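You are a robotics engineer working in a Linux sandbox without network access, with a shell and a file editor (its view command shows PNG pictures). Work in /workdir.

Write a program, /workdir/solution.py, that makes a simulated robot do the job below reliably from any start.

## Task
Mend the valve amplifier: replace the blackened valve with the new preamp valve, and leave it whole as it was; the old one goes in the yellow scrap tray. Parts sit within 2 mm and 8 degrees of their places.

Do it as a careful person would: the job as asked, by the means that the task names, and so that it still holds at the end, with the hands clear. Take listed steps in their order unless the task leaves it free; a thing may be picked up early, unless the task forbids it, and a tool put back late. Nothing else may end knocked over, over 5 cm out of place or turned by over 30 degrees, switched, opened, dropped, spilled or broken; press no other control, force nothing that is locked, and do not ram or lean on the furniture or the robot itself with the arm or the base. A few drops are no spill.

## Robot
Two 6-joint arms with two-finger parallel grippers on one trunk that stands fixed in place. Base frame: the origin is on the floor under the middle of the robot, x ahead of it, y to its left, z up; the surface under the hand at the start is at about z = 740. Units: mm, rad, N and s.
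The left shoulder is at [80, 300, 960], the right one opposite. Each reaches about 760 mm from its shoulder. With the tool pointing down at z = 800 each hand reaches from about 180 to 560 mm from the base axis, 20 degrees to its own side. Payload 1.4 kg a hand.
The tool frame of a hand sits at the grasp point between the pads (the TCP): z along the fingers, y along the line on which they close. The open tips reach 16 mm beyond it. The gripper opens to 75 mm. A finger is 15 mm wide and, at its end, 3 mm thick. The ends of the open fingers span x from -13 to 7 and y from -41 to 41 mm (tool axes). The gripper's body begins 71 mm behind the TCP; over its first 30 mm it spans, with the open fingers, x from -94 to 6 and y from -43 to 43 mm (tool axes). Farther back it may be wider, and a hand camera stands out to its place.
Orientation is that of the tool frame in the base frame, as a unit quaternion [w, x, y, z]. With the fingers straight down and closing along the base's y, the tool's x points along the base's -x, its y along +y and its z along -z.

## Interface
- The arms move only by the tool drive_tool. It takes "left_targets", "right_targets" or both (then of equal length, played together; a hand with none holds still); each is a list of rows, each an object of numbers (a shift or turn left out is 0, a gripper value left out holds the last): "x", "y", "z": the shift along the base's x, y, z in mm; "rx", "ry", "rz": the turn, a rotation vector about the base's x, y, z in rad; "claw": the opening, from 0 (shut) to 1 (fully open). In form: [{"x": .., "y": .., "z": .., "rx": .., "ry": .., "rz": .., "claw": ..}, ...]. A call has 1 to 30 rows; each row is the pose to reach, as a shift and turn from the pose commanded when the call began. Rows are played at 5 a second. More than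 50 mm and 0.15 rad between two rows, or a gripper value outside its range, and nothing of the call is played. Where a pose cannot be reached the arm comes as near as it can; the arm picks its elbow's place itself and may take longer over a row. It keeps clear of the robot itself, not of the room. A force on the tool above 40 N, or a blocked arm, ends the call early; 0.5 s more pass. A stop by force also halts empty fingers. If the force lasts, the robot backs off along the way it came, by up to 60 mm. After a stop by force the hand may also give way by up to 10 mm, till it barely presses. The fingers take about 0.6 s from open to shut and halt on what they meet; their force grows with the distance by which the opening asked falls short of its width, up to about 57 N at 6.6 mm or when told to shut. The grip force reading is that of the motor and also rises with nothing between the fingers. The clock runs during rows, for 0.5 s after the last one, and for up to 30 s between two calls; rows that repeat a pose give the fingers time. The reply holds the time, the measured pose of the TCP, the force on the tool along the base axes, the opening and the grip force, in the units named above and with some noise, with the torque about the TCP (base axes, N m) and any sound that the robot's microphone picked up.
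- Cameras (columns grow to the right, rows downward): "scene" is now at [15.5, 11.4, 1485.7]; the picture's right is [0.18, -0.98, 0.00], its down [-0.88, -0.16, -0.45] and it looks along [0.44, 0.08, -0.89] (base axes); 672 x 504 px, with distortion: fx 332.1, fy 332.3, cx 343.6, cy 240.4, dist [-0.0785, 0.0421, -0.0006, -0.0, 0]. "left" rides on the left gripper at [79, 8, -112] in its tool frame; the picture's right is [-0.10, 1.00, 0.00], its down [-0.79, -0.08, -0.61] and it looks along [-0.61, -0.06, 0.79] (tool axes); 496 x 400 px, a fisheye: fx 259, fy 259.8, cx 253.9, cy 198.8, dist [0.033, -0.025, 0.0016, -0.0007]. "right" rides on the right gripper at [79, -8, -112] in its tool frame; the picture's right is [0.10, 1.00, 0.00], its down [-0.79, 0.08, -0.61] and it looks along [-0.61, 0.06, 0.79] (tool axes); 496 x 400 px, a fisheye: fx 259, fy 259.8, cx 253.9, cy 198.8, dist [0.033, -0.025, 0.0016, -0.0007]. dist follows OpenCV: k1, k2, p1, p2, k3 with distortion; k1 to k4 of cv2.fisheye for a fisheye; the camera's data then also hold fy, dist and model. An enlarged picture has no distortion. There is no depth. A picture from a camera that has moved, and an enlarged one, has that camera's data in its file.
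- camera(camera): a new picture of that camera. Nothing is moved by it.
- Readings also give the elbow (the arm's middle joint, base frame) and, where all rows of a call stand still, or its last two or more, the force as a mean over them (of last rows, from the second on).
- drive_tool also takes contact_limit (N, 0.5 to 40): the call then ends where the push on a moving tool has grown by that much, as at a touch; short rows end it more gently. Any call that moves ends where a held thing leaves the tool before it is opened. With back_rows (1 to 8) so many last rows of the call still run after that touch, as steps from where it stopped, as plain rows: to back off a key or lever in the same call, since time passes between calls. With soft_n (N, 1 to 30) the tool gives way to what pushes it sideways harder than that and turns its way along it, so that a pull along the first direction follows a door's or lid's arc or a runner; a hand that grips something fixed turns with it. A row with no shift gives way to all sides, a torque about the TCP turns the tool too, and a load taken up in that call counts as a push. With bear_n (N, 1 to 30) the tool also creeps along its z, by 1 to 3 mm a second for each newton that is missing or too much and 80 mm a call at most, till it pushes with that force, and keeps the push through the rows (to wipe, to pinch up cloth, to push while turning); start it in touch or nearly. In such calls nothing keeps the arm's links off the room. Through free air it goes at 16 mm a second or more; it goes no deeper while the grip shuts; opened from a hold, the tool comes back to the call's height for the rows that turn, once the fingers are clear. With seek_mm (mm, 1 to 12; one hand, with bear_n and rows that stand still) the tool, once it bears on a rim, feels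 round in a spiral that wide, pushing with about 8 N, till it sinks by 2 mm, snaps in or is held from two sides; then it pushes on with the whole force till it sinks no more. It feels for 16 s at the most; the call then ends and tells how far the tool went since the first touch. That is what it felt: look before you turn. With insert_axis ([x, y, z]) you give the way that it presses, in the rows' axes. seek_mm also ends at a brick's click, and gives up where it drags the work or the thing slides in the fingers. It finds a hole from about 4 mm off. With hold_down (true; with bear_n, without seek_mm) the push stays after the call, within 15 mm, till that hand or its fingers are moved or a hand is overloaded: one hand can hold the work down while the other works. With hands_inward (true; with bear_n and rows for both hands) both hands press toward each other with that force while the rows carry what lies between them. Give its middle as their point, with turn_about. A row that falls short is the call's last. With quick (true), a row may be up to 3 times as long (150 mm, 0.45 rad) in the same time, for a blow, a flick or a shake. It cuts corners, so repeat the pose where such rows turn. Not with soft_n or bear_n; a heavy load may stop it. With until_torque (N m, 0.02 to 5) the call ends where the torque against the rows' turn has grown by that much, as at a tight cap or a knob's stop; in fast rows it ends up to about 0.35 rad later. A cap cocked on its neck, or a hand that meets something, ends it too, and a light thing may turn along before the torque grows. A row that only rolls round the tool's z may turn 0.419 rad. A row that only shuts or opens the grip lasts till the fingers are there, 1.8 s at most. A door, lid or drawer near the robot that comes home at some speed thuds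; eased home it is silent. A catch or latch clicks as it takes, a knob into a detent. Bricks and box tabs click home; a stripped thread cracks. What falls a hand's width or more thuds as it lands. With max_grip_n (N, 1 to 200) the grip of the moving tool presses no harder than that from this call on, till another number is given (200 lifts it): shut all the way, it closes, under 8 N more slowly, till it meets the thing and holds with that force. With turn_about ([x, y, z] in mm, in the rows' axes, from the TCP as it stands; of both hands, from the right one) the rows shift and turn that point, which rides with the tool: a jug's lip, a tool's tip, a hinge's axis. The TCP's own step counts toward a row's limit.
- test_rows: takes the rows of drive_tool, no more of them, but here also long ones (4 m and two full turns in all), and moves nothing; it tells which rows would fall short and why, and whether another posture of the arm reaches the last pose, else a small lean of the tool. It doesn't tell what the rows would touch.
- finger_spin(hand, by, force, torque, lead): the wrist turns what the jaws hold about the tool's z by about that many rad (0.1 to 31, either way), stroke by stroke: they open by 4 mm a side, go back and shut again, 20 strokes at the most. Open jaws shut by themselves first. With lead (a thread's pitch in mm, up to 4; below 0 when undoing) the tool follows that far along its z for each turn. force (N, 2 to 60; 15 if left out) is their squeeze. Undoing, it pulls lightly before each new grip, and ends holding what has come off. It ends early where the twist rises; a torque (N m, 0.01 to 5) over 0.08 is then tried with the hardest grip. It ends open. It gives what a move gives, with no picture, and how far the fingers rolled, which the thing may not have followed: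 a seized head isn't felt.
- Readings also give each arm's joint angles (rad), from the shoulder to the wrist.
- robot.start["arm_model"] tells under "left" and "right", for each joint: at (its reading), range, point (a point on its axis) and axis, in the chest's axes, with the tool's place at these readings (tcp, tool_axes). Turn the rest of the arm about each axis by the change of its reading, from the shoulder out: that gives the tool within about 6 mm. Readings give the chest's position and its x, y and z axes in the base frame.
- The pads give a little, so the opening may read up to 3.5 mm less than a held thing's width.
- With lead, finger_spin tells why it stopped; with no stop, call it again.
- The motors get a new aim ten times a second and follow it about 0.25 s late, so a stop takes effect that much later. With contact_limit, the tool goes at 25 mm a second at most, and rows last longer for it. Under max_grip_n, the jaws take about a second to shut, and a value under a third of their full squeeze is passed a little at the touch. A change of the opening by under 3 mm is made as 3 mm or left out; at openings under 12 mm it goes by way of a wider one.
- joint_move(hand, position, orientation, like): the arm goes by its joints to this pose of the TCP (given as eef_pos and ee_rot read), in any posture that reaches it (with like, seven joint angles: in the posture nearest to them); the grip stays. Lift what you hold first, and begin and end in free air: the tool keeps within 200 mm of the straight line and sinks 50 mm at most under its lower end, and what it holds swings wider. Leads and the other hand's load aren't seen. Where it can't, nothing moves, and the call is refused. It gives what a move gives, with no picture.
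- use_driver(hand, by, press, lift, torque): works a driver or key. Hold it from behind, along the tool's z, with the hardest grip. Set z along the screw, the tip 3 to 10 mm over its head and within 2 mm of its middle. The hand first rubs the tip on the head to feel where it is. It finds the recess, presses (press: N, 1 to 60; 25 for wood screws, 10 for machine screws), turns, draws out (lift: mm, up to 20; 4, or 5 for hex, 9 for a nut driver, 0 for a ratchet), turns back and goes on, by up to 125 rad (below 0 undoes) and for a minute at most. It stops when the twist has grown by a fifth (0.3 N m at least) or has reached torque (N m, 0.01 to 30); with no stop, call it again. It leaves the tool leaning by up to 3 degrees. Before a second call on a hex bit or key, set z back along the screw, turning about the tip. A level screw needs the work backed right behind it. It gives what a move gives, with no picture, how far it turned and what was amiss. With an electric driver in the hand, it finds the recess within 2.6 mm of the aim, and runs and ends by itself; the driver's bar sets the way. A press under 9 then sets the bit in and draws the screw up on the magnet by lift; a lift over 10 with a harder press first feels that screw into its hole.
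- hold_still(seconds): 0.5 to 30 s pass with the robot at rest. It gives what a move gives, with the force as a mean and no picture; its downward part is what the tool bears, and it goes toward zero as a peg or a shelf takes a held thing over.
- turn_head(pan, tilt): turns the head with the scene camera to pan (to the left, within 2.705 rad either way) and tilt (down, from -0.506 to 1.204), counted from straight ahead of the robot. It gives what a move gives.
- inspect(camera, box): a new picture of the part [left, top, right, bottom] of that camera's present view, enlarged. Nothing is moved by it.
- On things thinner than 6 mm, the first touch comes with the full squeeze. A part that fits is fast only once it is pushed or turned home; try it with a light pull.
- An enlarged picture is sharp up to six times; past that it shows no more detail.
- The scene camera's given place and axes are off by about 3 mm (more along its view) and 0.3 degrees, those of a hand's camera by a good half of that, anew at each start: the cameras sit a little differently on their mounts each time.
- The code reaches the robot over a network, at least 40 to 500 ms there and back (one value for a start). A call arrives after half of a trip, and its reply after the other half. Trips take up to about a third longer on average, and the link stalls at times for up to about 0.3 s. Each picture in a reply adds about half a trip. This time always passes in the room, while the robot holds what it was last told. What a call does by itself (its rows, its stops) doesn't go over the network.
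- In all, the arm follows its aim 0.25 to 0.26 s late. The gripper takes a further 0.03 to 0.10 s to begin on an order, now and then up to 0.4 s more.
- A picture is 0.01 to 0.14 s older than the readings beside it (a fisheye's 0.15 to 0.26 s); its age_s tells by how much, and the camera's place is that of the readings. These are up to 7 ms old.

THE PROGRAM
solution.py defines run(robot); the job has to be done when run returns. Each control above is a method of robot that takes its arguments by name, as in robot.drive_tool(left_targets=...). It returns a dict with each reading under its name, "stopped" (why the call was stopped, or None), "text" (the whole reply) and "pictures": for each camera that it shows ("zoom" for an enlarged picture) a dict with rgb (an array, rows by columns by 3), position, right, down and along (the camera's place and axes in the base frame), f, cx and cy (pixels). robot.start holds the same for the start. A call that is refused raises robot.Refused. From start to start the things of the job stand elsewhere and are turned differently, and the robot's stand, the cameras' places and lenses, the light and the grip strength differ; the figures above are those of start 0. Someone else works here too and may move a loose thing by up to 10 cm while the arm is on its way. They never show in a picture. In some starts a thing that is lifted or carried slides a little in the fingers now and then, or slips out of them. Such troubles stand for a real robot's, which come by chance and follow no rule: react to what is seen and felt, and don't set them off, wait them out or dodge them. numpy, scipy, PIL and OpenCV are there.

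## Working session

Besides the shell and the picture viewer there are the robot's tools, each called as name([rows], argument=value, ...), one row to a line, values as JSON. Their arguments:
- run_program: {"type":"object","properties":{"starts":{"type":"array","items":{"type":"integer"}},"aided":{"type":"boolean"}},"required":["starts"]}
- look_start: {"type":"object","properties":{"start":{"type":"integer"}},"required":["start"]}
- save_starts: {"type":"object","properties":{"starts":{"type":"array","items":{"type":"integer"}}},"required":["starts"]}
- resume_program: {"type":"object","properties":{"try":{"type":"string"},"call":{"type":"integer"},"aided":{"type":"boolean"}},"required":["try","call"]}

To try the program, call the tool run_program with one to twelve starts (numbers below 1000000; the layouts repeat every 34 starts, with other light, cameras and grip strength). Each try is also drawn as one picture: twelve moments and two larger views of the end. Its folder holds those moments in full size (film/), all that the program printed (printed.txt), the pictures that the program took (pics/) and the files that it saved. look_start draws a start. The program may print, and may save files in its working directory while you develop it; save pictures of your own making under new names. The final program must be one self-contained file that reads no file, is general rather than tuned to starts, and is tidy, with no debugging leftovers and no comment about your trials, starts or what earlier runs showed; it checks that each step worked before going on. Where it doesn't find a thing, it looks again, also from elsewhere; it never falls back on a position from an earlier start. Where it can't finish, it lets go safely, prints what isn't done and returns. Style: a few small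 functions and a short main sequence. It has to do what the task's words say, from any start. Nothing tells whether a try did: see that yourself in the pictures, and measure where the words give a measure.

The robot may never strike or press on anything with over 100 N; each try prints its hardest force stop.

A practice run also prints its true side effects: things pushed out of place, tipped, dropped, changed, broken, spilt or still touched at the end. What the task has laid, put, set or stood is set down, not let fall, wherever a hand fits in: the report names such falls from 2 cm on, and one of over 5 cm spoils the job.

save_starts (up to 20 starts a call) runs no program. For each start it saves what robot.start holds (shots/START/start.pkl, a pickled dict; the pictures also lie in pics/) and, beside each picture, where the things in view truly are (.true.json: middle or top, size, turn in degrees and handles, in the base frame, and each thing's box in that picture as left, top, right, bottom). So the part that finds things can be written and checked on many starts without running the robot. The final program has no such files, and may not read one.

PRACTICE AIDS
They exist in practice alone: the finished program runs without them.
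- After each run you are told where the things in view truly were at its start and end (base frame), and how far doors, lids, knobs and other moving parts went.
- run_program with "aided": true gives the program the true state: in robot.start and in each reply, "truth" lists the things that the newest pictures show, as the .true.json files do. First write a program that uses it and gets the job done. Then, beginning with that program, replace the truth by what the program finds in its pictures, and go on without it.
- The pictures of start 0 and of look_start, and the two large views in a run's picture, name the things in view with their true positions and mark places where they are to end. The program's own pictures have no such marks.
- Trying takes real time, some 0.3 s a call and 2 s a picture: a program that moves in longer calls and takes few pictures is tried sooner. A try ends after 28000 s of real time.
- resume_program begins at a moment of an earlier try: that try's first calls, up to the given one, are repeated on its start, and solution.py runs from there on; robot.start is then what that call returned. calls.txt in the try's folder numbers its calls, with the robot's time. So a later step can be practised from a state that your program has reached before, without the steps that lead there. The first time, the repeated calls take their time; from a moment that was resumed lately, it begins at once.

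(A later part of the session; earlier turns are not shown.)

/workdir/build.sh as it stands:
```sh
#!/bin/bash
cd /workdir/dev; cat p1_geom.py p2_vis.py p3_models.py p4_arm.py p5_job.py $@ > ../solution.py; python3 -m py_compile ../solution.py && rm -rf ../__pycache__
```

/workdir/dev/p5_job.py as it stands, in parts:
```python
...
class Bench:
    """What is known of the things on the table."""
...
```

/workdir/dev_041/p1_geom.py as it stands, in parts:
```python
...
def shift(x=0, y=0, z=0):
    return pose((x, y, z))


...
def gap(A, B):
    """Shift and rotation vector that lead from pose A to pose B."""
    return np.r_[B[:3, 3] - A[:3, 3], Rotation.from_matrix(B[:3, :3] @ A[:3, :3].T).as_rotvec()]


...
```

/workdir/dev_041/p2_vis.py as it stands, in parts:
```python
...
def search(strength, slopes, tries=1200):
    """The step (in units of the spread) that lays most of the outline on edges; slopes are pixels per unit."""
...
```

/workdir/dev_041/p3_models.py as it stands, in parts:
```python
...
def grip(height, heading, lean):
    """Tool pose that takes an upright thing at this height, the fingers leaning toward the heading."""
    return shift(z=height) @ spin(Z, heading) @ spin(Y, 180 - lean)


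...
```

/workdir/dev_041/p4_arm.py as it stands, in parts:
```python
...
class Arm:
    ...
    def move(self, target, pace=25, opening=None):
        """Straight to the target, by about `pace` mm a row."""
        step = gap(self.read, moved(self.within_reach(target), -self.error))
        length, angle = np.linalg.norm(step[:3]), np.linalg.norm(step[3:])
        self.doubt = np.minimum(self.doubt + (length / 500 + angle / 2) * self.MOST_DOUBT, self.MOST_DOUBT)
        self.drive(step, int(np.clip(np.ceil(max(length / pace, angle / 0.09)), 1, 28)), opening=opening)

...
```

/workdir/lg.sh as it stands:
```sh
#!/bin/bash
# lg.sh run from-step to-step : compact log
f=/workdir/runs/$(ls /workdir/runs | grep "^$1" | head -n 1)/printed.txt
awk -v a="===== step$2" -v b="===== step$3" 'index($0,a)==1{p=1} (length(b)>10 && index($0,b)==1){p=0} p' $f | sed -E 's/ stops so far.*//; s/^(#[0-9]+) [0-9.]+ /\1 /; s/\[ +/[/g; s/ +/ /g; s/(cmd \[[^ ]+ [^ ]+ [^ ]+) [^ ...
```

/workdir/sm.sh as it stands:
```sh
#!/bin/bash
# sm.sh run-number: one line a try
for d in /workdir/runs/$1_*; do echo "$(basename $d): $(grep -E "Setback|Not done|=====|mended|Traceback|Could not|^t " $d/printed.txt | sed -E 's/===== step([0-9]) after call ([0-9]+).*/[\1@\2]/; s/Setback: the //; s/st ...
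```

run_program(starts=[182,183,184,185,186,187], aided=true)

```text
start 182: the program ran to its end; ended at 511 s after 249 calls; force stops 0; side effects: none; picture: runs/042_start182/film.png
truly, at the start (base frame, mm): valve cage middle [377.0, 30.0, 861.0], turned -90.0 degrees; preamp valve middle [423.0, 269.0, 784.0], turned -87.0 degrees; power valve middle [377.0, 30.0, 833.0], turned -90.0 degrees; rectifier valve middle [377.0, -40.0, 829.0], turned -90.0 degrees; shield can middle [377.0, 100.0, 835.0], turned -90.0 degrees; yellow scrap tray top [444.0, -244.0, 744.0], turned -80.0 degrees; valve stand middle [423.0, 269.0, 752.0], turned -87.0 degrees; yellow scrap tray middle [444.0, -244.0, 755.0], turned -80.0 degrees; valve amplifier middle [400.0, 30.0, 800.0], turned -90.0 degrees; leaflet middle [642.0, 49.0, 873.0], turned -86.0 degrees
truly, at the end (base frame, mm): valve cage middle [244.0, -142.0, 799.0], turned -90.0 degrees; preamp valve middle [377.0, 100.0, 824.0], turned -90.0 degrees; power valve middle [377.0, 30.0, 833.0], turned -90.0 degrees; rectifier valve middle [377.0, -40.0, 829.0], turned -90.0 degrees; shield can middle [224.0, 373.0, 773.0], turned -165.0 degrees; blackened valve middle [447.0, -244.0, 760.0], turned -79.0 degrees; yellow scrap tray top [444.0, -244.0, 744.0], turned -80.0 degrees; valve stand middle [423.0, 269.0, 752.0], turned -87.0 degrees; yellow scrap tray middle [444.0, -244.0, 755.0], turned -80.0 degrees

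start 183: the program crashed; ended at 224 s after 125 calls; force stops 0; side effects: none; picture: runs/042_start183/film.png
truly, at the start (base frame, mm): valve cage middle [377.0, 80.0, 861.0], turned -90.0 degrees; preamp valve middle [430.0, 310.0, 784.0], turned -90.0 degrees; power valve middle [377.0, 80.0, 833.0], turned -90.0 degrees; rectifier valve middle [377.0, 10.0, 829.0], turned -90.0 degrees; shield can middle [377.0, 150.0, 835.0], turned -90.0 degrees; yellow scrap tray top [435.0, -201.0, 744.0], turned -89.0 degrees; valve stand middle [430.0, 310.0, 752.0], turned -90.0 degrees; yellow scrap tray middle [435.0, -201.0, 755.0], turned -89.0 degrees; valve amplifier middle [400.0, 80.0, 800.0], turned -90.0 degrees; leaflet middle [644.0, -23.0, 873.0], turned -80.0 degrees
truly, at the end (base frame, mm): valve cage middle [245.0, -92.0, 799.0], turned -90.0 degrees; preamp valve middle [430.0, 310.0, 784.0], turned -90.0 degrees; power valve middle [377.0, 80.0, 833.0], turned -90.0 degrees; rectifier valve middle [377.0, 10.0, 829.0], turned -90.0 degrees; shield can middle [224.0, 424.0, 773.0], turned -165.0 degrees; blackened valve middle [377.0, 150.0, 824.0], turned -90.0 degrees; yellow scrap tray top [435.0, -201.0, 744.0], turned -89.0 degrees; valve stand middle [430.0, 310.0, 752.0], turned -90.0 degrees; yellow scrap tray middle [435.0, -201.0, 755.0], turned -89.0 degrees; valve amplifier middle [400.0, 80.0, 800.0], turned -90.0 degrees
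-3.  -0.1  0.  -0. ] short [ 0.4  0.7  0.1  0.  -0.   0.1] F [-0.1 -0.3  1.7] w 40.2 28.3
#122 218.7 l lower<set_down tool [221.8 415.8 778.8] cmd [-0.   0.3 -3.  -0.  -0.   0. ] short [-0.  -0.1 -1.5  0.1 -0.1 -0.1] F [-1.9  0.  11.9] w 40.2 27.9
#123 220.4 l ease_off<let_go<set_down tool [222.2 416.4 780.8] cmd [0.  0.  4.8 0.  0.  0. ] short [-0.4 -0.6  2.8 -0.1  0.2 -0. ] F [ 0.9  1.3 -2.2] w 40.2 28.2
#124 222.2 l set_opening<let_go<set_down tool [222.6 416.1 780.7] cmd [0. 0. 0. 0. 0. 0.] short [-0.4  0.3  0.1 -0.1 -0.1  0. ] F [-0.9 -1.   0.2] w 58.2 0.0
#125 223.4 l move<let_go<set_down tool [222.4 416.  782.8] cmd [ 0.  0. 60.  0. -0. -0.] short [ 0.2  0.1 57.9  0.3 -0.2  0. ] F [ 0.9 -0.9  1.8] w 58.2 0.1 stopped in row 2 (left hand): the arm was blocked (arm near the robot's body); the commanded pose is now the measured one STOPPED stopped in row 2 (left hand): the arm was blocked (arm near the robot's body); the commanded pose is now the measured one
Traceback (most recent call last):
  File "solution.py", line 1131, in run
    _run(robot)
    ~~~~^^^^^^^
  File "solution.py", line 1018, in run
    if not complete(bench, part, deliver, is_done):
           ~~~~~~~~^^^^^^^^^^^^^^^^^^^^^^^^^^^^^^^
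  File "solution.py", line 1145, in complete
    carry(bench, arm, spot, (70, 24)); set_down(bench, arm, spot)
                                       ~~~~~~~~^^^^^^^^^^^^^^^^^^
  File "solution.py", line 857, in set_down
    let_go(arm)
    ~~~~~~^^^^^
  File "solution.py", line 847, in let_go
    arm.move(shift(z=60) @ arm.tool, 10)
    ~~~~~~~~^^^^^^^^^^^^^^^^^^^^^^^^^^^^
  File "solution.py", line 500, in move
    self.drive(step, int(np.clip(np.ceil(max(length / pace, angle / 0.09)), 1, 28)), opening=opening)
    ~~~~~~~~~~^^^^^^^^^^^^^^^^^^^^^^^^^^^^^^^^^^^^^^^^^^^^^^^^^^^^^^^^^^^^^^^^^^^^^^^^^^^^^^^^^^^^^^^
  File "solution.py", line 1042, in drive
    try: _drive(self, step, count, rest, opening, **o)
         ~~~~~~^^^^^^^^^^^^^^^^^^^^^^^^^^^^^^^^^^^^^^^
  File "solution.py", line 493, in drive
    raise Trouble(f"the {self.side} arm was stopped: {reply['stopped']}")
<run_path>.Trouble: the left arm was stopped: stopped in row 2 (left hand): the arm was blocked (arm near the robot's body); the commanded pose is now the measured one

start 184: the program ran to its end; ended at 603 s after 331 calls; force stops 0; side effects: none; picture: runs/042_start184/film.png
truly, at the start (base frame, mm): valve cage middle [427.0, 30.0, 861.0], turned -90.0 degrees; preamp valve middle [477.0, 279.0, 784.0], turned -87.0 degrees; power valve middle [427.0, 30.0, 833.0], turned -90.0 degrees; rectifier valve middle [427.0, -40.0, 829.0], turned -90.0 degrees; shield can middle [427.0, 100.0, 835.0], turned -90.0 degrees; yellow scrap tray top [488.0, -266.0, 744.0], turned -91.0 degrees; valve stand middle [477.0, 279.0, 752.0], turned -87.0 degrees; yellow scrap tray middle [488.0, -266.0, 755.0], turned -91.0 degrees; valve amplifier middle [450.0, 30.0, 800.0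], turned -90.0 degrees; leaflet middle [740.0, 5.0, 873.0], turned -74.0 degrees
truly, at the end (base frame, mm): valve cage middle [427.0, 29.0, 861.0], turned -90.0 degrees; power valve middle [427.0, 30.0, 833.0], turned -90.0 degrees; rectifier valve middle [427.0, -40.0, 829.0], turned -90.0 degrees; shield can middle [427.0, 100.0, 835.0], turned -90.0 degrees; blackened valve middle [490.0, -260.0, 760.0], turned -81.0 degrees; yellow scrap tray top [488.0, -266.0, 744.0], turned -91.0 degrees; valve stand middle [477.0, 280.0, 752.0], turned -87.0 degrees; yellow scrap tray middle [488.0, -266.0, 755.0], turned -91.0 degrees

start 185: the program ran to its end; ended at 462 s after 305 calls; force stops 0; side effects: none; picture: runs/042_start185/film.png
truly, at the start (base frame, mm): valve cage middle [377.0, 130.0, 861.0], turned -90.0 degrees; preamp valve middle [423.0, 379.0, 784.0], turned -102.0 degrees; power valve middle [377.0, 130.0, 833.0], turned -90.0 degrees; rectifier valve middle [377.0, 60.0, 829.0], turned -90.0 degrees; shield can middle [377.0, 200.0, 835.0], turned -90.0 degrees; yellow scrap tray top [467.0, -150.0, 744.0], turned -115.0 degrees; valve stand middle [423.0, 379.0, 752.0], turned -102.0 degrees; valve amplifier middle [400.0, 130.0, 800.0], turned -90.0 degrees; yellow scrap tray middle [467.0, -150.0, 755.0], turned -115.0 degrees; leaflet middle [674.0, 203.0, 873.0], turned -84.0 degrees
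truly, at the end (base frame, mm): valve cage middle [377.0, 130.0, 861.0], turned -90.0 degrees; power valve middle [377.0, 130.0, 833.0], turned -90.0 degrees; rectifier valve middle [377.0, 60.0, 829.0], turned -90.0 degrees; shield can middle [377.0, 200.0, 835.0], turned -90.0 degrees; blackened valve middle [472.0, -145.0, 760.0], turned -80.0 degrees; yellow scrap tray top [467.0, -150.0, 744.0], turned -115.0 degrees; valve stand middle [424.0, 380.0, 752.0], turned -102.0 degrees; valve amplifier middle [400.0, 130.0, 800.0], turned -90.0 degrees; yellow scrap tray middle [467.0, -150.0, 755.0], turned -115.0 degrees

start 186: the program ran to its end; ended at 541 s after 271 calls; force stops 0; side effects: none; picture: runs/042_start186/film.png
truly, at the start (base frame, mm): valve cage middle [377.0, 80.0, 861.0], turned -90.0 degrees; preamp valve middle [425.0, 318.0, 784.0], turned -88.0 degrees; power valve middle [377.0, 80.0, 833.0], turned -90.0 degrees; rectifier valve middle [377.0, 10.0, 829.0], turned -90.0 degrees; shield can middle [377.0, 150.0, 835.0], turned -90.0 degrees; yellow scrap tray top [436.0, -211.0, 744.0], turned -87.0 degrees; valve stand middle [425.0, 318.0, 752.0], turned -88.0 degrees; yellow scrap tray middle [436.0, -211.0, 755.0], turned -87.0 degrees; valve amplifier middle [400.0, 80.0, 800.0], turned -90.0 degrees; leaflet middle [648.0, 39.0, 873.0], turned -80.0 degrees
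truly, at the end (base frame, mm): valve cage middle [244.0, -91.0, 799.0], turned -90.0 degrees; preamp valve middle [377.0, 150.0, 824.0], turned -90.0 degrees; power valve middle [377.0, 80.0, 833.0], turned -90.0 degrees; rectifier valve middle [377.0, 10.0, 829.0], turned -90.0 degrees; shield can middle [265.0, 453.0, 773.0], turned -165.0 degrees; blackened valve middle [446.0, -226.0, 760.0], turned -78.0 degrees; yellow scrap tray top [436.0, -211.0, 744.0], turned -87.0 degrees; valve stand middle [425.0, 318.0, 752.0], turned -88.0 degrees; yellow scrap tray middle [436.0, -211.0, 755.0], turned -87.0 degrees; valve amplifier middle [400.0, 80.0, 800.0], turned -90.0 degrees

start 187: the program ran to its end; ended at 536 s after 322 calls; force stops 0; side effects: none; picture: runs/042_start187/film.png
truly, at the start (base frame, mm): valve cage middle [427.0, 30.0, 861.0], turned -90.0 degrees; preamp valve middle [478.0, 303.0, 784.0], turned -91.0 degrees; power valve middle [427.0, 30.0, 833.0], turned -90.0 degrees; rectifier valve middle [427.0, -40.0, 829.0], turned -90.0 degrees; shield can middle [427.0, 100.0, 835.0], turned -90.0 degrees; yellow scrap tray top [513.0, -267.0, 744.0], turned -90.0 degrees; valve stand middle [478.0, 303.0, 752.0], turned -91.0 degrees; yellow scrap tray middle [513.0, -267.0, 755.0], turned -90.0 degrees; valve amplifier middle [450.0, 30.0, 800.0], turned -90.0 degrees; leaflet middle [724.0, -51.0, 873.0], turned -103.0 degrees
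truly, at the end (base frame, mm): valve cage middle [427.0, 30.0, 861.0], turned -90.0 degrees; power valve middle [427.0, 30.0, 833.0], turned -90.0 degrees; rectifier valve middle [427.0, -40.0, 829.0], turned -90.0 degrees; shield can middle [427.0, 100.0, 835.0], turned -90.0 degrees; blackened valve middle [517.0, -263.0, 760.0], turned -81.0 degrees; yellow scrap tray top [513.0, -267.0, 744.0], turned -90.0 degrees; valve stand middle [478.0, 303.0, 752.0], turned -91.0 degrees; yellow scrap tray middle [513.0, -267.0, 755.0], turned -90.0 degrees
```

```bash
cd /workdir && ./sm.sh 042; ./lg.sh 042_start182 4 | head -n 40 | cut -c1-260; echo; ./lg.sh 042_start186 4 | head -n 50 | cut -c1-260
```

```text
042_start182: [0@0] [1@51] [2@127] [3@166] [4@212] left hand does not get where it should. shield can is not to be seen where it was looked for. shield can is not to be seen where it was looked for. shield can is not to be seen where it was looked for. shield can is not to be seen where it was looked for. shield can is not to be seen where it was looked for. Not done: press the shield can back on; put the cage back on. t None cpu 95 
042_start183: [0@0] [1@51] Traceback (most recent call last): 
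042_start184: [0@0] [1@49] [2@127] [3@169] [4@219] [5@283] The amplifier is mended. t None cpu 82 
042_start185: [0@0] [1@44] [2@119] [3@156] [4@202] [5@262] The amplifier is mended. t None cpu 72 
042_start186: [0@0] cage slipped out of the left hand. [1@72] [2@146] [3@185] [4@232] shield can is not to be seen where it was looked for. shield can is not to be seen where it was looked for. shield can is not to be seen where it was looked for. shield can is not to be seen where it was looked for. shield can is not to be seen where it was looked for. shield can is not to be seen where it was looked for. Not done: press the shield can back on; put the cage back on. t None cpu 128 
042_start187: [0@0] [1@49] [2@125] [3@166] [4@211] [5@276] The amplifier is mended. t None cpu 77 
===== step4 after call 212 cpu 41
--- survey step4 after call 212
 fit79 survey<survey [375.8 31.6 801.5 0. 0. -0. ] d [-0. 0. 0. 0. 0. 0.] share 0.83 n 415
 fit80 best<look_for<locate [232.3 396.6 760.7 43.7 81.3 -44.4] d [-2.4 2.2 0.1 -0.7 -0.3 3.4] share 0.08 n 15
 fit81 best<look_for<locate [479.3 -242.4 758.7 62.9 77.5 -57.7] d [-17.1 5.8 -2. 4. -0.3 12.6] share 0.16 n 58
 fit82 best<look_for<locate [223. 375. 739.2 0. 0. -74.9] d [1.3 2.5 -0.3 0. 0. 0.2] share 0.75 n 75
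 fit83 best<look_for<locate [225.3 344.3 758.9 -62.8 73.6 60.3] d [-20.2 2.3 -1.8 -0.9 -1.2 -10.3] share 0.13 n 29
 fit84 best<look_for<locate [464.4 221.5 760.3 -45.1 81.3 45. ] d [-2.5 1.3 -0.4 0.1 -0.2 -2.1] share 0.01 n 8
 fit85 best<look_for<locate [456.7 143.8 823.1 -128.5 0.3 125.1] d [-2.4 -3.9 0.4 0.3 -1.6 -0.6] share 0.23 n 51
 fit86 best<locate [223. 375. 739.2 0. 0. -74.9] d [1.3 2.5 -0.3 0. 0. 0.2] share 0.75 n 75
#222 l move<travel<fetch [227.5 374.7 952.2] cmd [-43.9 -46. -51.] short [-4.5 0.3 -2.2] F [0.4 0.2 2.2] w 67.6 0.1
#223 l move<travel<fetch [219.8 372.9 835. ] cmd [-4.5 0.3 -117.] short [3.2 2.1 0.2] F [0.5 -0.6 1.7] w 67.6 0.1
 fit87 anchor<see<fetch [384.2 46.8 788.4 2.7 -1.3 0.8] d [8.4 15.3 -13.1 2.7 -1.3 0.9] share 0.59 n 208
 fit88 best<see<fetch [222. 377.5 739.6 -0.1 -0.1 -74.6] d [-1. 2.5 0.4 -0.1 -0. 0.2] share 0.96 n 58
#225 l move<settle<fetch [222.4 377.6 834. ] cmd [4.6 15.6 -0.6] short [-0.5 -0. 1.6] F [2. 0.6 0.7] w 67.6 0.1
#226 l move<settle<fetch [222.5 377.3 821.2] cmd [-0.5 -0. -33.4] short [-0.6 0.3 -20.6] F [0.2 -0.1 3. ] w 67.6 0.0 left hand out of reach, approached as far as the arm can: row 2 (row 2: the arm would meet the robot's body; short by 3.0 mm and 0.0 rad)
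#227 l move<settle<fetch [223.4 378.2 820.6] cmd [-0.6 0.3 -20.6] short [-1.5 -0.6 -20.] F [0.2 0.1 1.7] w 67.6 0.0 left hand out of reach, approached as far as the arm can: row 1 (row 1: the arm would meet the robot's body; short by 7.0 mm and 0.0 rad)
Setback: the left hand does not get where it should.
--- survey step4 after call 227
#228 l move<rise<travel<park<survey [223.8 377. 948.2] cmd [0. 0. 129.4] short [-0.4 1.2 1.8] F [-0.4 -0.3 -2.1] w 67.6 0.1
#229 l move<travel<park<survey<survey [267.7 420.6 1000.5] cmd [46.2 43. 51.8] short [2.3 -0.6 -0.5] F [-2.7 -1.1 -1.5] w 67.6 0.1
 fit89 best<find<find<survey<survey [375.3 32.2 802.3 0. 0. -0. ] d [-4.7 17.2 0.3 0. 0. -12. ] share 0.82 n 366
 fit90 survey<survey [375.4 31.3 801.6 0. 0. -0. ] d [0. -0.9 -0.7 0. 0. 0. ] share 0.84 n 420
 fit91 best<look_for<locate [218.6 364.5 760.9 -6.2 89.3 5.9] d [0.1 -1.7 0.2 -0.2 -0.5 7.7] share 0.06 n 17
 fit92 best<locate [218.6 364.5 760.9 -6.2 89.3 5.9] d [0.1 -1.7 0.2 -0.2 -0.5 7.7] share 0.06 n 17
Setback: the shield can is not to be seen where it was looked for.
--- survey step4 after call 233
 fit93 best<find<find<survey<survey [376.5 32.3 802.7 0. 0. -0.1] d [6.5 2.3 0.7 0. 0. 5.9] share 0.81 n 365
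 fit94 survey<survey [376.4 31.7 801.6 0. 0. -0. ] d [-0.1 -0.6 -1.1 0. 0. 0.1] share 0.79 n 408
 fit95 best<look_for<locate [218.5 366.4 761.4 -5.3 89.8 4.7] d [0. 0.1 0.6 -0.3 -0.1 6.4] share 0.04 n 12
 fit96 best<locate [218.5 366.4 761.4 -5.3 89.8 4.7] d [0. 0.1 0.6 -0.3 -0.1 6.4] share 0.04 n 12
Setback: the shield can is not to be seen where it was looked for.
--- survey step4 after call 237
 fit97 best<find<find<survey<survey [375.8 32.4 802.5 0. 0. -0.1] d [15.8 2.4 0.5 0. 0. 11.9] share 0.82 n 367
 fit98 survey<survey [375.8 31.6 801.6 0. 0. -0. ] d [0. -0.8 -1. 0. 0. 0.1] share 0.83 n 413
 fit99 best<look_for<locate [232.3 396.5 760.9 44. 81.5 -44.5] d [-2.4 2.1 0.2 -0.4 -0.2 3.2] share 0.09 n 16
 fit100 best<locate [232.3 396.5 760.9 44. 81.5 -44.5] d [-2.4 2.1 0.2 -0.4 -0.2 3.2] share 0.09 n 16
Setback: the shield can is not to be seen where it was looked for.
--- survey step4 after call 241
 fit101 best<find<find<survey<survey [375.3 32.2 802.5 0. 0. -0.1] d [0.3 -17.8 0.5 0. 0. 11.9] share 0.82 n 368

===== step4 after call 232 cpu 60
--- survey step4 after call 232
 fit94 survey<survey [380.1 81.5 801.2 0. 0. 0.1] d [-0. -0. 0. 0. 0. 0.] share 0.78 n 411
 fit95 best<look_for<locate [267.2 413. 803.7 -0.1 180. 0. ] d [-3. -2.6 -0.4 -0. 0. 0. ] share 0.00 n 5
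 fit96 best<look_for<locate [476.7 -227.8 758.8 67.4 71. -66.5] d [-5.2 4.9 -1.5 0.5 -0.3 3.2] share 0.10 n 43
 fit97 best<look_for<locate [267.8 454.6 738.5 0. 0. -74.8] d [0.6 -1.1 -0.7 0. 0. 0.2] share 0.75 n 72
 fit98 best<look_for<locate [470.7 268.7 760.4 -42.5 82.5 42.2] d [-3.5 3.9 0.1 -0.1 -0.2 -5.8] share 0.03 n 9
 fit99 best<look_for<locate [281.2 432.6 739.8 0. 0. -74.9] d [3.3 4. 0.6 0. 0. -0. ] share 0.03 n 7
 fit100 best<look_for<locate [267.8 454.7 738.4 0. 0. -74.8] d [-9.9 2.6 -0.8 0. 0. 0.1] share 0.75 n 72
 fit101 best<locate [267.8 454.7 738.4 0. 0. -74.8] d [-9.9 2.6 -0.8 0. 0. 0.1] share 0.75 n 72
#242 l move<travel<fetch [267.6 453.6 950.1] cmd [-2.9 34.2 -50.5] short [0.2 1. -0.1] F [-2. -1.5 -0.6] w 67.7 0.1
#243 l move<travel<fetch [264.2 453.3 835.1] cmd [0.2 1. -115.7] short [3.6 1.3 -0.7] F [0.5 -1.5 1.8] w 67.7 0.0
 fit102 anchor<see<fetch [371. 67.6 825.7 -0.7 -1.2 -0.6] d [-9.1 -13.8 24.5 -0.7 -1.2 -0.7] share 0.57 n 97
 fit103 best<see<fetch [267.2 460.3 732.3 0.6 0.7 -74.9] d [-0.6 5.6 -6.1 0.9 0.2 -0.1] share 0.42 n 40
Setback: the shield can is not to be seen where it was looked for.
--- survey step4 after call 244
#245 l move<rise<travel<park<survey [270.6 467.3 947.7] cmd [0. 0. 132.5] short [-1.7 -1.6 2.3] F [0.5 0.2 -2.3] w 67.7 0.0
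#246 l move<travel<park<survey<survey [268.6 419.1 1002. ] cmd [-0.6 -47.3 52.3] short [1.4 0.9 -2.] F [1. 2.2 1.7] w 67.7 0.0
 fit104 best<find<find<survey<survey [379.3 82.9 802.5 0. 0. -0. ] d [-0.7 -17.1 0.5 0. 0. 12. ] share 0.83 n 366
 fit105 survey<survey [379.6 82.1 801.5 0. 0. 0.1] d [0.3 -0.9 -1. 0. 0. 0.1] share 0.82 n 418
 fit106 best<look_for<locate [266.5 413.7 804.1 -0.1 180. 0. ] d [-3.7 -1.9 -0.4 0. 0. -0. ] share 0.00 n 6
 fit107 best<look_for<locate [126.6 553.4 764.2 -0.8 91.8 -0.3] d [10. 7.7 3.5 -0.7 1.8 0.3] share 0.03 n 20
 fit108 best<locate [126.6 553.4 764.2 -0.8 91.8 -0.3] d [10. 7.7 3.5 -0.7 1.8 0.3] share 0.03 n 20
Setback: the shield can is not to be seen where it was looked for.
--- survey step4 after call 251
 fit109 best<find<find<survey<survey [380.5 81. 802.2 0. 0. 0. ] d [-4.5 16. 0.2 0. 0. -12. ] share 0.79 n 349
 fit110 survey<survey [380.4 80.6 801.1 0. 0. 0.1] d [-0.2 -0.4 -1.2 0. 0. 0. ] share 0.79 n 411
 fit111 best<look_for<locate [268.2 412.5 803.6 -0.1 180. 0. ] d [-1.9 -3.2 -0.4 -0. -0. 0. ] share 0.00 n 2
 fit112 best<look_for<locate [83.6 522.7 739. 0. 0. -74.9] d [-1.2 -0.5 -0.1 0. 0. -0. ] share 0.06 n 9
 fit113 best<locate [83.6 522.7 739. 0. 0. -74.9] d [-1.2 -0.5 -0.1 0. 0. -0. ] share 0.06 n 9
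Setback: the shield can is not to be seen where it was looked for.
--- survey step4 after call 256
 fit114 best<find<find<survey<survey [380.1 82. 802.4 0. 0. -0.1] d [0.1 7. 0.4 0. 0. -6.1] share 0.80 n 357
 fit115 survey<survey [380. 81.4 801.2 0. 0. 0.1] d [-0. -0.6 -1.2 0. 0. 0.1] share 0.79 n 413
 fit116 best<look_for<locate [266.6 412.9 803.8 -0.1 180. 0. ] d [-3.6 -2.8 -0.5 0. -0. -0. ] share 0.00 n 4
 fit117 best<look_for<locate [83.5 510.2 739.1 0. 0. -74.9] d [0.4 -0.8 -0.1 0. 0. 0. ] share 0.07 n 10
 fit118 best<locate [83.5 510.2 739.1 0. 0. -74.9] d [0.4 -0.8 -0.1 0. 0. 0. ] share 0.07 n 10
Setback: the shield can is not to be seen where it was looked for.
--- survey step4 after call 261
 fit119 best<find<find<survey<survey [379.4 82.9 802.5 0. 0. -0. ] d [-0.6 -22.1 0.5 0. 0. 18. ] share 0.81 n 362
 fit120 survey<survey [379.6 82.1 801.6 0. 0. 0.1] d [0.2 -0.9 -0.9 0. 0. 0.1] share 0.82 n 421
 fit121 best<look_for<locate [266.4 413.7 804.2 -0.1 180. 0. ] d [-3.8 -1.9 -0.4 0. 0. -0. ] share 0.00 n 5
 fit122 best<look_for<locate [129.2 549.2 760.5 -2.3 86.9 2. ] d [13.7 0.7 -0.3 -0.2 -3.1 2.7] share 0.02 n 22
 fit123 best<locate [129.2 549.2 760.5 -2.3 86.9 2. ] d [13.7 0.7 -0.3 -0.2 -3.1 2.7] share 0.02 n 22
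Setback: the shield can is not to be seen where it was looked for.
--- survey step4 after call 266
 fit124 best<find<find<survey<survey [380.5 81. 802.3 0. 0. 0. ] d [-4.5 16. 0.3 0. 0. -12. ] share 0.79 n 353
 fit125 survey<survey [380.4 80.7 801.1 0. 0. 0.1] d [-0.1 -0.4 -1.2 0. 0. 0. ] share 0.79 n 413
 fit126 best<look_for<locate [272.6 412.5 803.6 -0.1 180. 0. ] d [-2.6 -3.1 -0.5 -0. 0. 0. ] share 0.00 n 5
 fit127 best<look_for<locate [83.3 522.2 739.7 0. 0. -75. ] d [-2.7 4.7 0.6 0. 0. -0. ] share 0.06 n 9
```

View /workdir/runs/042_start186/film.png

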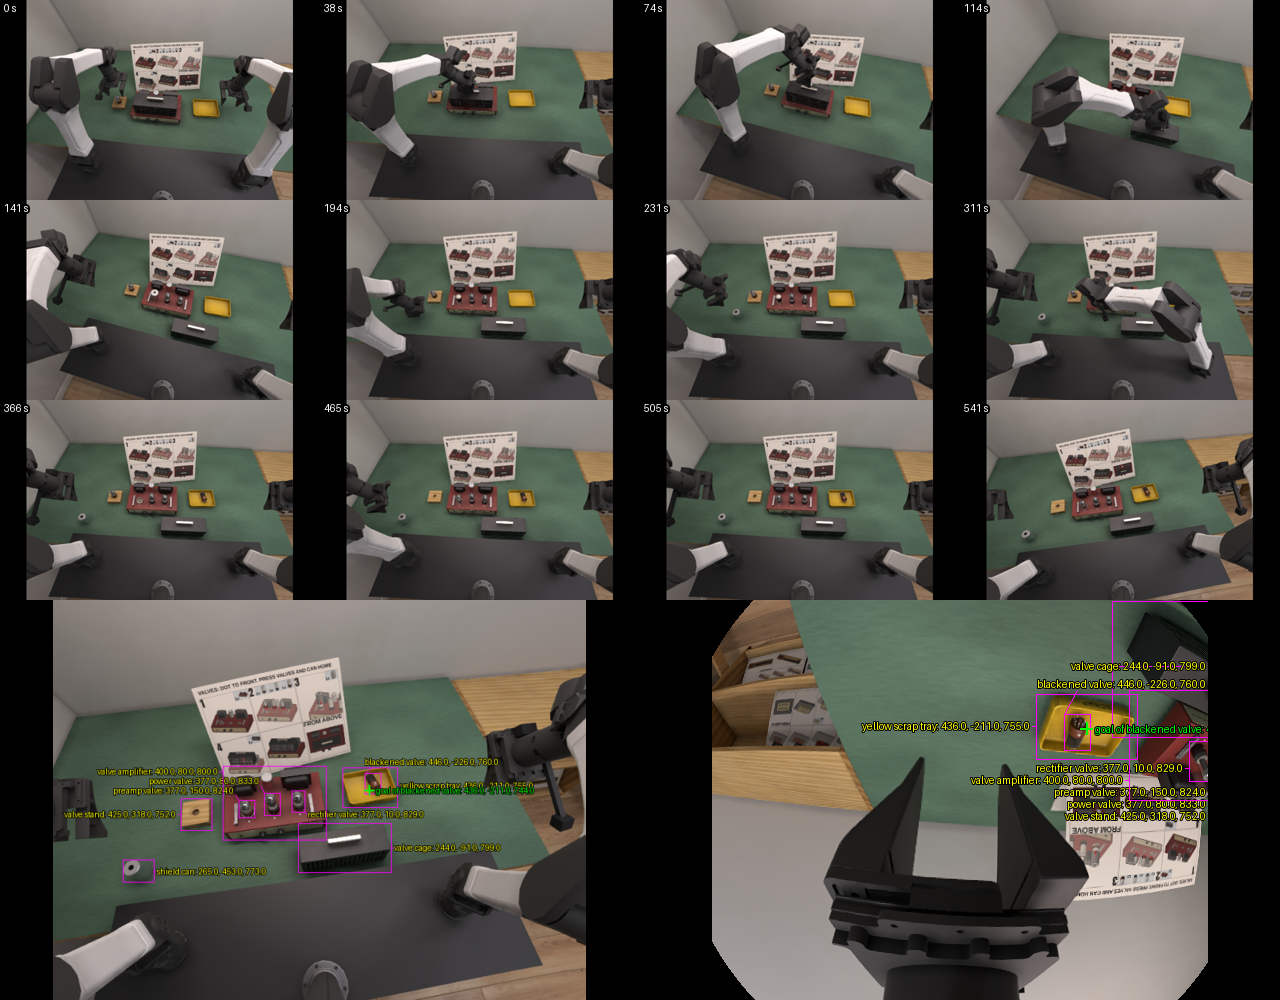

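```bash
cd /workdir && python3 - <<'E'
import glob,re,numpy as np
for f in sorted(glob.glob('runs/0*/printed.txt')):
    n=int(f.split('/')[1][:3])
    if n<10 or n==42: continue
    step=-1; last={}; sv=0; O=None
    for l in open(f):
        if l.startswith('====='):
            m=re.search(r'step(\d)',l)
            if m: step=int(m.group(1)); sv=0
        if l.startswith('--- survey'): sv+=1
        if 'truth' in l[:14]:
            for name,p in re.findall(r'(\w+) \[([-\d, ]+)\]',l):
                p=np.array(eval('['+p+']'),float)
                if name=='power': O=p
                if name in last and name in('cage','shield') and np.linalg.norm(p-last[name])>25 and abs(p[2]-last[name][2])<2 and p[2] in (773,799) and step>=4:
                    print(f.split('/')[1],name,step,sv,'O',O[:2],'from',last[name][:2],'to',p[:2],'d',(p-last[name])[:2], 'OK' if 'mended' in open(f).read() else 'FAIL')
                last[name]=p
E
cat dev/kin.py | head -80
```

```text
021_start40 shield 4 1 O [377. -20.] from [263.  90.] to [308. 156.] d [45. 66.] OK
021_start43 cage 5 1 O [427. -20.] from [ 295. -193.] to [ 296. -132.] d [ 1. 61.] OK
021_start46 shield 4 1 O [377.  30.] from [263. 141.] to [269. 219.] d [ 6. 78.] OK
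022_start12 shield 4 1 O [377.  30.] from [292. 316.] to [242. 322.] d [-50.   6.] OK
022_start51 shield 4 1 O [427.  30.] from [342. 315.] to [348. 406.] d [ 6. 91.] OK
022_start8 shield 4 1 O [377.  30.] from [294. 316.] to [329. 393.] d [35. 77.] OK
023_start68 shield 4 1 O [427.  30.] from [341. 316.] to [271. 289.] d [-70. -27.] OK
023_start69 shield 4 1 O [377.  80.] from [294. 368.] to [355. 434.] d [61. 66.] OK
023_start70 shield 4 1 O [477.  30.] from [395. 316.] to [449. 349.] d [54. 33.] OK
023_start75 cage 5 1 O [427.  80.] from [296. -90.] to [ 275. -151.] d [-21. -61.] OK
024_start80 cage 5 1 O [377.  30.] from [ 243. -145.] to [204. -96.] d [-39.  49.] OK
025_start116 shield 4 1 O [427.  30.] from [347. 319.] to [396. 306.] d [ 49. -13.] FAIL
035_start120 shield 4 1 O [377.  30.] from [294. 332.] to [367. 399.] d [73. 67.] OK
035_start142 shield 4 1 O [377. -20.] from [289. 269.] to [345. 322.] d [56. 53.] OK
036_start144 shield 4 1 O [377.  30.] from [293. 315.] to [229. 336.] d [-64.  21.] OK
041_start170 cage 5 1 O [427.  30.] from [ 296. -142.] to [264. -54.] d [-32.  88.] OK
041_start171 shield 4 1 O [377.  80.] from [292. 361.] to [339. 421.] d [47. 60.] OK
041_start173 shield 4 1 O [377.  30.] from [293. 315.] to [327. 254.] d [ 34. -61.] OK
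041_start174 cage 5 1 O [477.  80.] from [345. -89.] to [302.  -3.] d [-43.  86.] OK
041_start175 cage 5 1 O [427.  80.] from [294. -89.] to [262. -33.] d [-32.  56.] OK
import numpy as np, pickle
from scipy.spatial.transform import Rotation as Rot
def rot(v): return Rot.from_rotvec(v).as_matrix()
def rotvec(R): return Rot.from_matrix(R).as_rotvec()
class Kin:
    def __init__(s,start,hand):
        m=start['arm_model'][hand]; c=np.array(start['chest position'])
        k=[0,1,3,4,5,6]
        s.at=np.array(m['at'])[k]; s.rng=np.array(m['range'])[k]; s.pt=np.array(m['point'])[k]+c; s.ax=np.array(m['axis'])[k]
        s.ax/=np.linalg.norm(s.ax,axis=1)[:,None]
        s.p=np.array(m['tcp'])+c; s.R=Rot.from_matrix(np.array(m['tool_axes']).T).as_matrix()
    def fk(s,q):
        R=np.eye(3);t=np.zeros(3);A=[];P=[]
        for i in range(6):
            a=R@s.ax[i];p=R@s.pt[i]+t;A.append(a);P.append(p)
            Q=rot(a*(q[i]-s.at[i]));R=Q@R;t=Q@(t-p)+p
        p=R@s.p+t;A=np.array(A);P=np.array(P)
        return p,R@s.R,np.vstack([np.cross(A,p-P).T,A.T]),P
    def ik(s,p,R,q=None):
        q=s.at.copy() if q is None else q.copy()
        for i in range(100):
            pp,RR,J,_=s.fk(q);e=np.r_[p-pp,200*rotvec(R@RR.T)];J[3:]*=200
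            if np.linalg.norm(e)<.05:break
            d=np.linalg.solve(J.T@J+30*np.eye(6),J.T@e);d*=min(1,.3/abs(d).max())
            q=np.clip(q+d,s.rng[:,0],s.rng[:,1])
        return q,np.linalg.norm(e)
DOWN=np.diag([-1.,1,-1])
def pose(yaw,lean=0):
    # lean>0: fingers point toward heading 'yaw'
    return rot([0,0,np.radians(yaw)])@rot([0,-np.radians(lean),0])@DOWN
if __name__=='__main__':
    st=pickle.load(open('shots/0/start.pkl','rb'));L=Kin(st,'left');Rr=Kin(st,'right')
    np.set_printoptions(precision=2,suppress=True,linewidth=150)
    def ok(K,p,R):
        q,e=K.ik(np.array(p,float),R)
        m=min((q-K.rng[:,0]).min(),(K.rng[:,1]-q).min())
        return f'{m:.2f}' if e<.5 else ' -- '
    amps=[(377,-20),(377,130),(427,-20),(427,80),(477,30),(477,80),(477,-20),(477,130)]
    print(amps)
    for name,K,yaw in(('L',L,-90),('R',Rr,90),('L',L,90),('R',Rr,-90)):
      for lean in(-30,0,15,30,45,60):
        print('cage',name,yaw,lean,[ok(K,(x,y,912),pose(yaw,lean))+'/'+ok(K,(x,y,1005),pose(yaw,lean)) for x,y in amps])
    for name,K,yaws in(('L',L,(0,-30)),('R',Rr,(30,45,60))):
     for yaw in yaws:
      for lean in(0,15,30,45,60):
        print('can',name,yaw,lean,[ok(K,(x,y+70,845),pose(yaw,lean))+'/'+ok(K,(x,y+70,925),pose(yaw,lean)) for x,y in amps])
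```

```bash
cd /workdir && cat > dev/t_reach.py <<'E'

def run(robot):
    bench = Bench(robot); arm = bench.left
    arm.move(shift(280, 350) @ grip(950, -75, 22))
    first = True
    for heading, lean in ((-75, 22), (-90, 22), (-105, 22), (-120, 22), (-105, 35), (-75, 0)):
        line = []
        for y in (200, 280, 360, 440, 520):
            lo, hi = 160, 256
            for _ in range(5):
                x = (lo + hi) / 2
                rows = [dict(zip(("x", "y", "z", "rx", "ry", "rz"), map(float, gap(arm.read, shift(x, y) @ grip(z, heading, lean))))) for z in (950, 900, 860, 820, 776)]
                text = robot.test_rows(left_targets=rows)["text"]
                if first: print(text[:400]); first = False
                if "short" in text and "row" in text and "would" in text.split("short")[0] + text: bad = "no row" not in text and "all " not in text[:40]
                else: bad = False
                if bad: lo = x; last = text
                else: hi = x; good = text
            line.append(hi)
        print(heading, lean, line)
    print("BAD", last[:500]); print("GOOD", good[:300])
E
./build.sh t_reach.py
```

```text
(no output)
```

run_program(starts=[182], aided=true)

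```text
start 182: the program crashed; ended at 79 s after 151 calls; force stops 0; side effects: none; picture: runs/043_start182/film.png
truly, at the start (base frame, mm): valve cage middle [377.0, 30.0, 861.0], turned -90.0 degrees; preamp valve middle [423.0, 269.0, 784.0], turned -87.0 degrees; power valve middle [377.0, 30.0, 833.0], turned -90.0 degrees; rectifier valve middle [377.0, -40.0, 829.0], turned -90.0 degrees; shield can middle [377.0, 100.0, 835.0], turned -90.0 degrees; yellow scrap tray top [444.0, -244.0, 744.0], turned -80.0 degrees; valve stand middle [423.0, 269.0, 752.0], turned -87.0 degrees; yellow scrap tray middle [444.0, -244.0, 755.0], turned -80.0 degrees; valve amplifier middle [400.0, 30.0, 800.0], turned -90.0 degrees; leaflet middle [642.0, 49.0, 873.0], turned -86.0 degrees
truly, at the end (base frame, mm): valve cage middle [377.0, 30.0, 861.0], turned -90.0 degrees; preamp valve middle [423.0, 269.0, 784.0], turned -87.0 degrees; power valve middle [377.0, 30.0, 833.0], turned -90.0 degrees; rectifier valve middle [377.0, -40.0, 829.0], turned -90.0 degrees; shield can middle [377.0, 100.0, 835.0], turned -90.0 degrees; yellow scrap tray top [444.0, -244.0, 744.0], turned -80.0 degrees; yellow scrap tray middle [444.0, -244.0, 755.0], turned -80.0 degrees; valve stand middle [423.0, 269.0, 752.0], turned -87.0 degrees; valve amplifier middle [400.0, 30.0, 800.0], turned -90.0 degrees; leaflet middle [642.0, 49.0, 873.0], turned -86.0 degrees
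left hand would fall short: row 4, 5 (row 4: the arm would meet the robot's body; short by 37.0 mm and 0.0 rad; no clear posture reaches the last pose from here; it does with the tool turned by [-0.122, 0.471, -0.192] rad about the base axes)
-75 22 [163.0, 163.0, 163.0, 163.0, 163.0]
-90 22 [163.0, 163.0, 163.0, 163.0, 163.0]
-105 22 [163.0, 163.0, 163.0, 163.0, 163.0]
-120 22 [163.0, 163.0, 163.0, 163.0, 163.0]
-105 35 [163.0, 163.0, 163.0, 163.0, 163.0]
-75 0 [163.0, 163.0, 163.0, 163.0, 163.0]
Traceback (most recent call last):
  File "solution.py", line 1043, in run
    print("BAD", last[:500]); print("GOOD", good[:300])
                 ^^^^
UnboundLocalError: cannot access local variable 'last' where it is not associated with a value
```

```bash
cd /workdir && python3 - <<'E'
s=open('dev/t_reach.py').read()
a=s.index('                if "short" in text and'); b=s.index('                if bad: lo')
s=s[:a]+'                bad = "would fall short" in text\n'+s[b:]
s=s.replace('print("BAD", last[:500]); print("GOOD", good[:300])','print("GOOD", good[:200])')
open('dev/t_reach.py','w').write(s)
E
./build.sh t_reach.py
```

```text
(no output)
```

run_program(starts=[182], aided=true)

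```text
start 182: the program ran to its end; ended at 79 s after 151 calls; force stops 0; side effects: none; picture: runs/044_start182/film.png
truly, at the start (base frame, mm): valve cage middle [377.0, 30.0, 861.0], turned -90.0 degrees; preamp valve middle [423.0, 269.0, 784.0], turned -87.0 degrees; power valve middle [377.0, 30.0, 833.0], turned -90.0 degrees; rectifier valve middle [377.0, -40.0, 829.0], turned -90.0 degrees; shield can middle [377.0, 100.0, 835.0], turned -90.0 degrees; yellow scrap tray top [444.0, -244.0, 744.0], turned -80.0 degrees; valve stand middle [423.0, 269.0, 752.0], turned -87.0 degrees; yellow scrap tray middle [444.0, -244.0, 755.0], turned -80.0 degrees; valve amplifier middle [400.0, 30.0, 800.0], turned -90.0 degrees; leaflet middle [642.0, 49.0, 873.0], turned -86.0 degrees
truly, at the end (base frame, mm): valve cage middle [377.0, 30.0, 861.0], turned -90.0 degrees; preamp valve middle [423.0, 269.0, 784.0], turned -87.0 degrees; power valve middle [377.0, 30.0, 833.0], turned -90.0 degrees; rectifier valve middle [377.0, -40.0, 829.0], turned -90.0 degrees; shield can middle [377.0, 100.0, 835.0], turned -90.0 degrees; yellow scrap tray top [444.0, -244.0, 744.0], turned -80.0 degrees; yellow scrap tray middle [444.0, -244.0, 755.0], turned -80.0 degrees; valve stand middle [423.0, 269.0, 752.0], turned -87.0 degrees; valve amplifier middle [400.0, 30.0, 800.0], turned -90.0 degrees; leaflet middle [642.0, 49.0, 873.0], turned -86.0 degrees
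left hand would fall short: row 4, 5 (row 4: the arm would meet the robot's body; short by 37.0 mm and 0.0 rad; no clear posture reaches the last pose from here; it does with the tool turned by [-0.122, 0.471, -0.192] rad about the base axes)
-75 22 [235.0, 235.0, 235.0, 253.0, 256]
-90 22 [229.0, 229.0, 229.0, 256, 256]
-105 22 [241.0, 241.0, 256, 256, 256]
-120 22 [250.0, 256, 256, 256, 256]
-105 35 [232.0, 256, 256, 256, 256]
-75 0 [229.0, 229.0, 229.0, 229.0, 241.0]
GOOD every row is in reach
```

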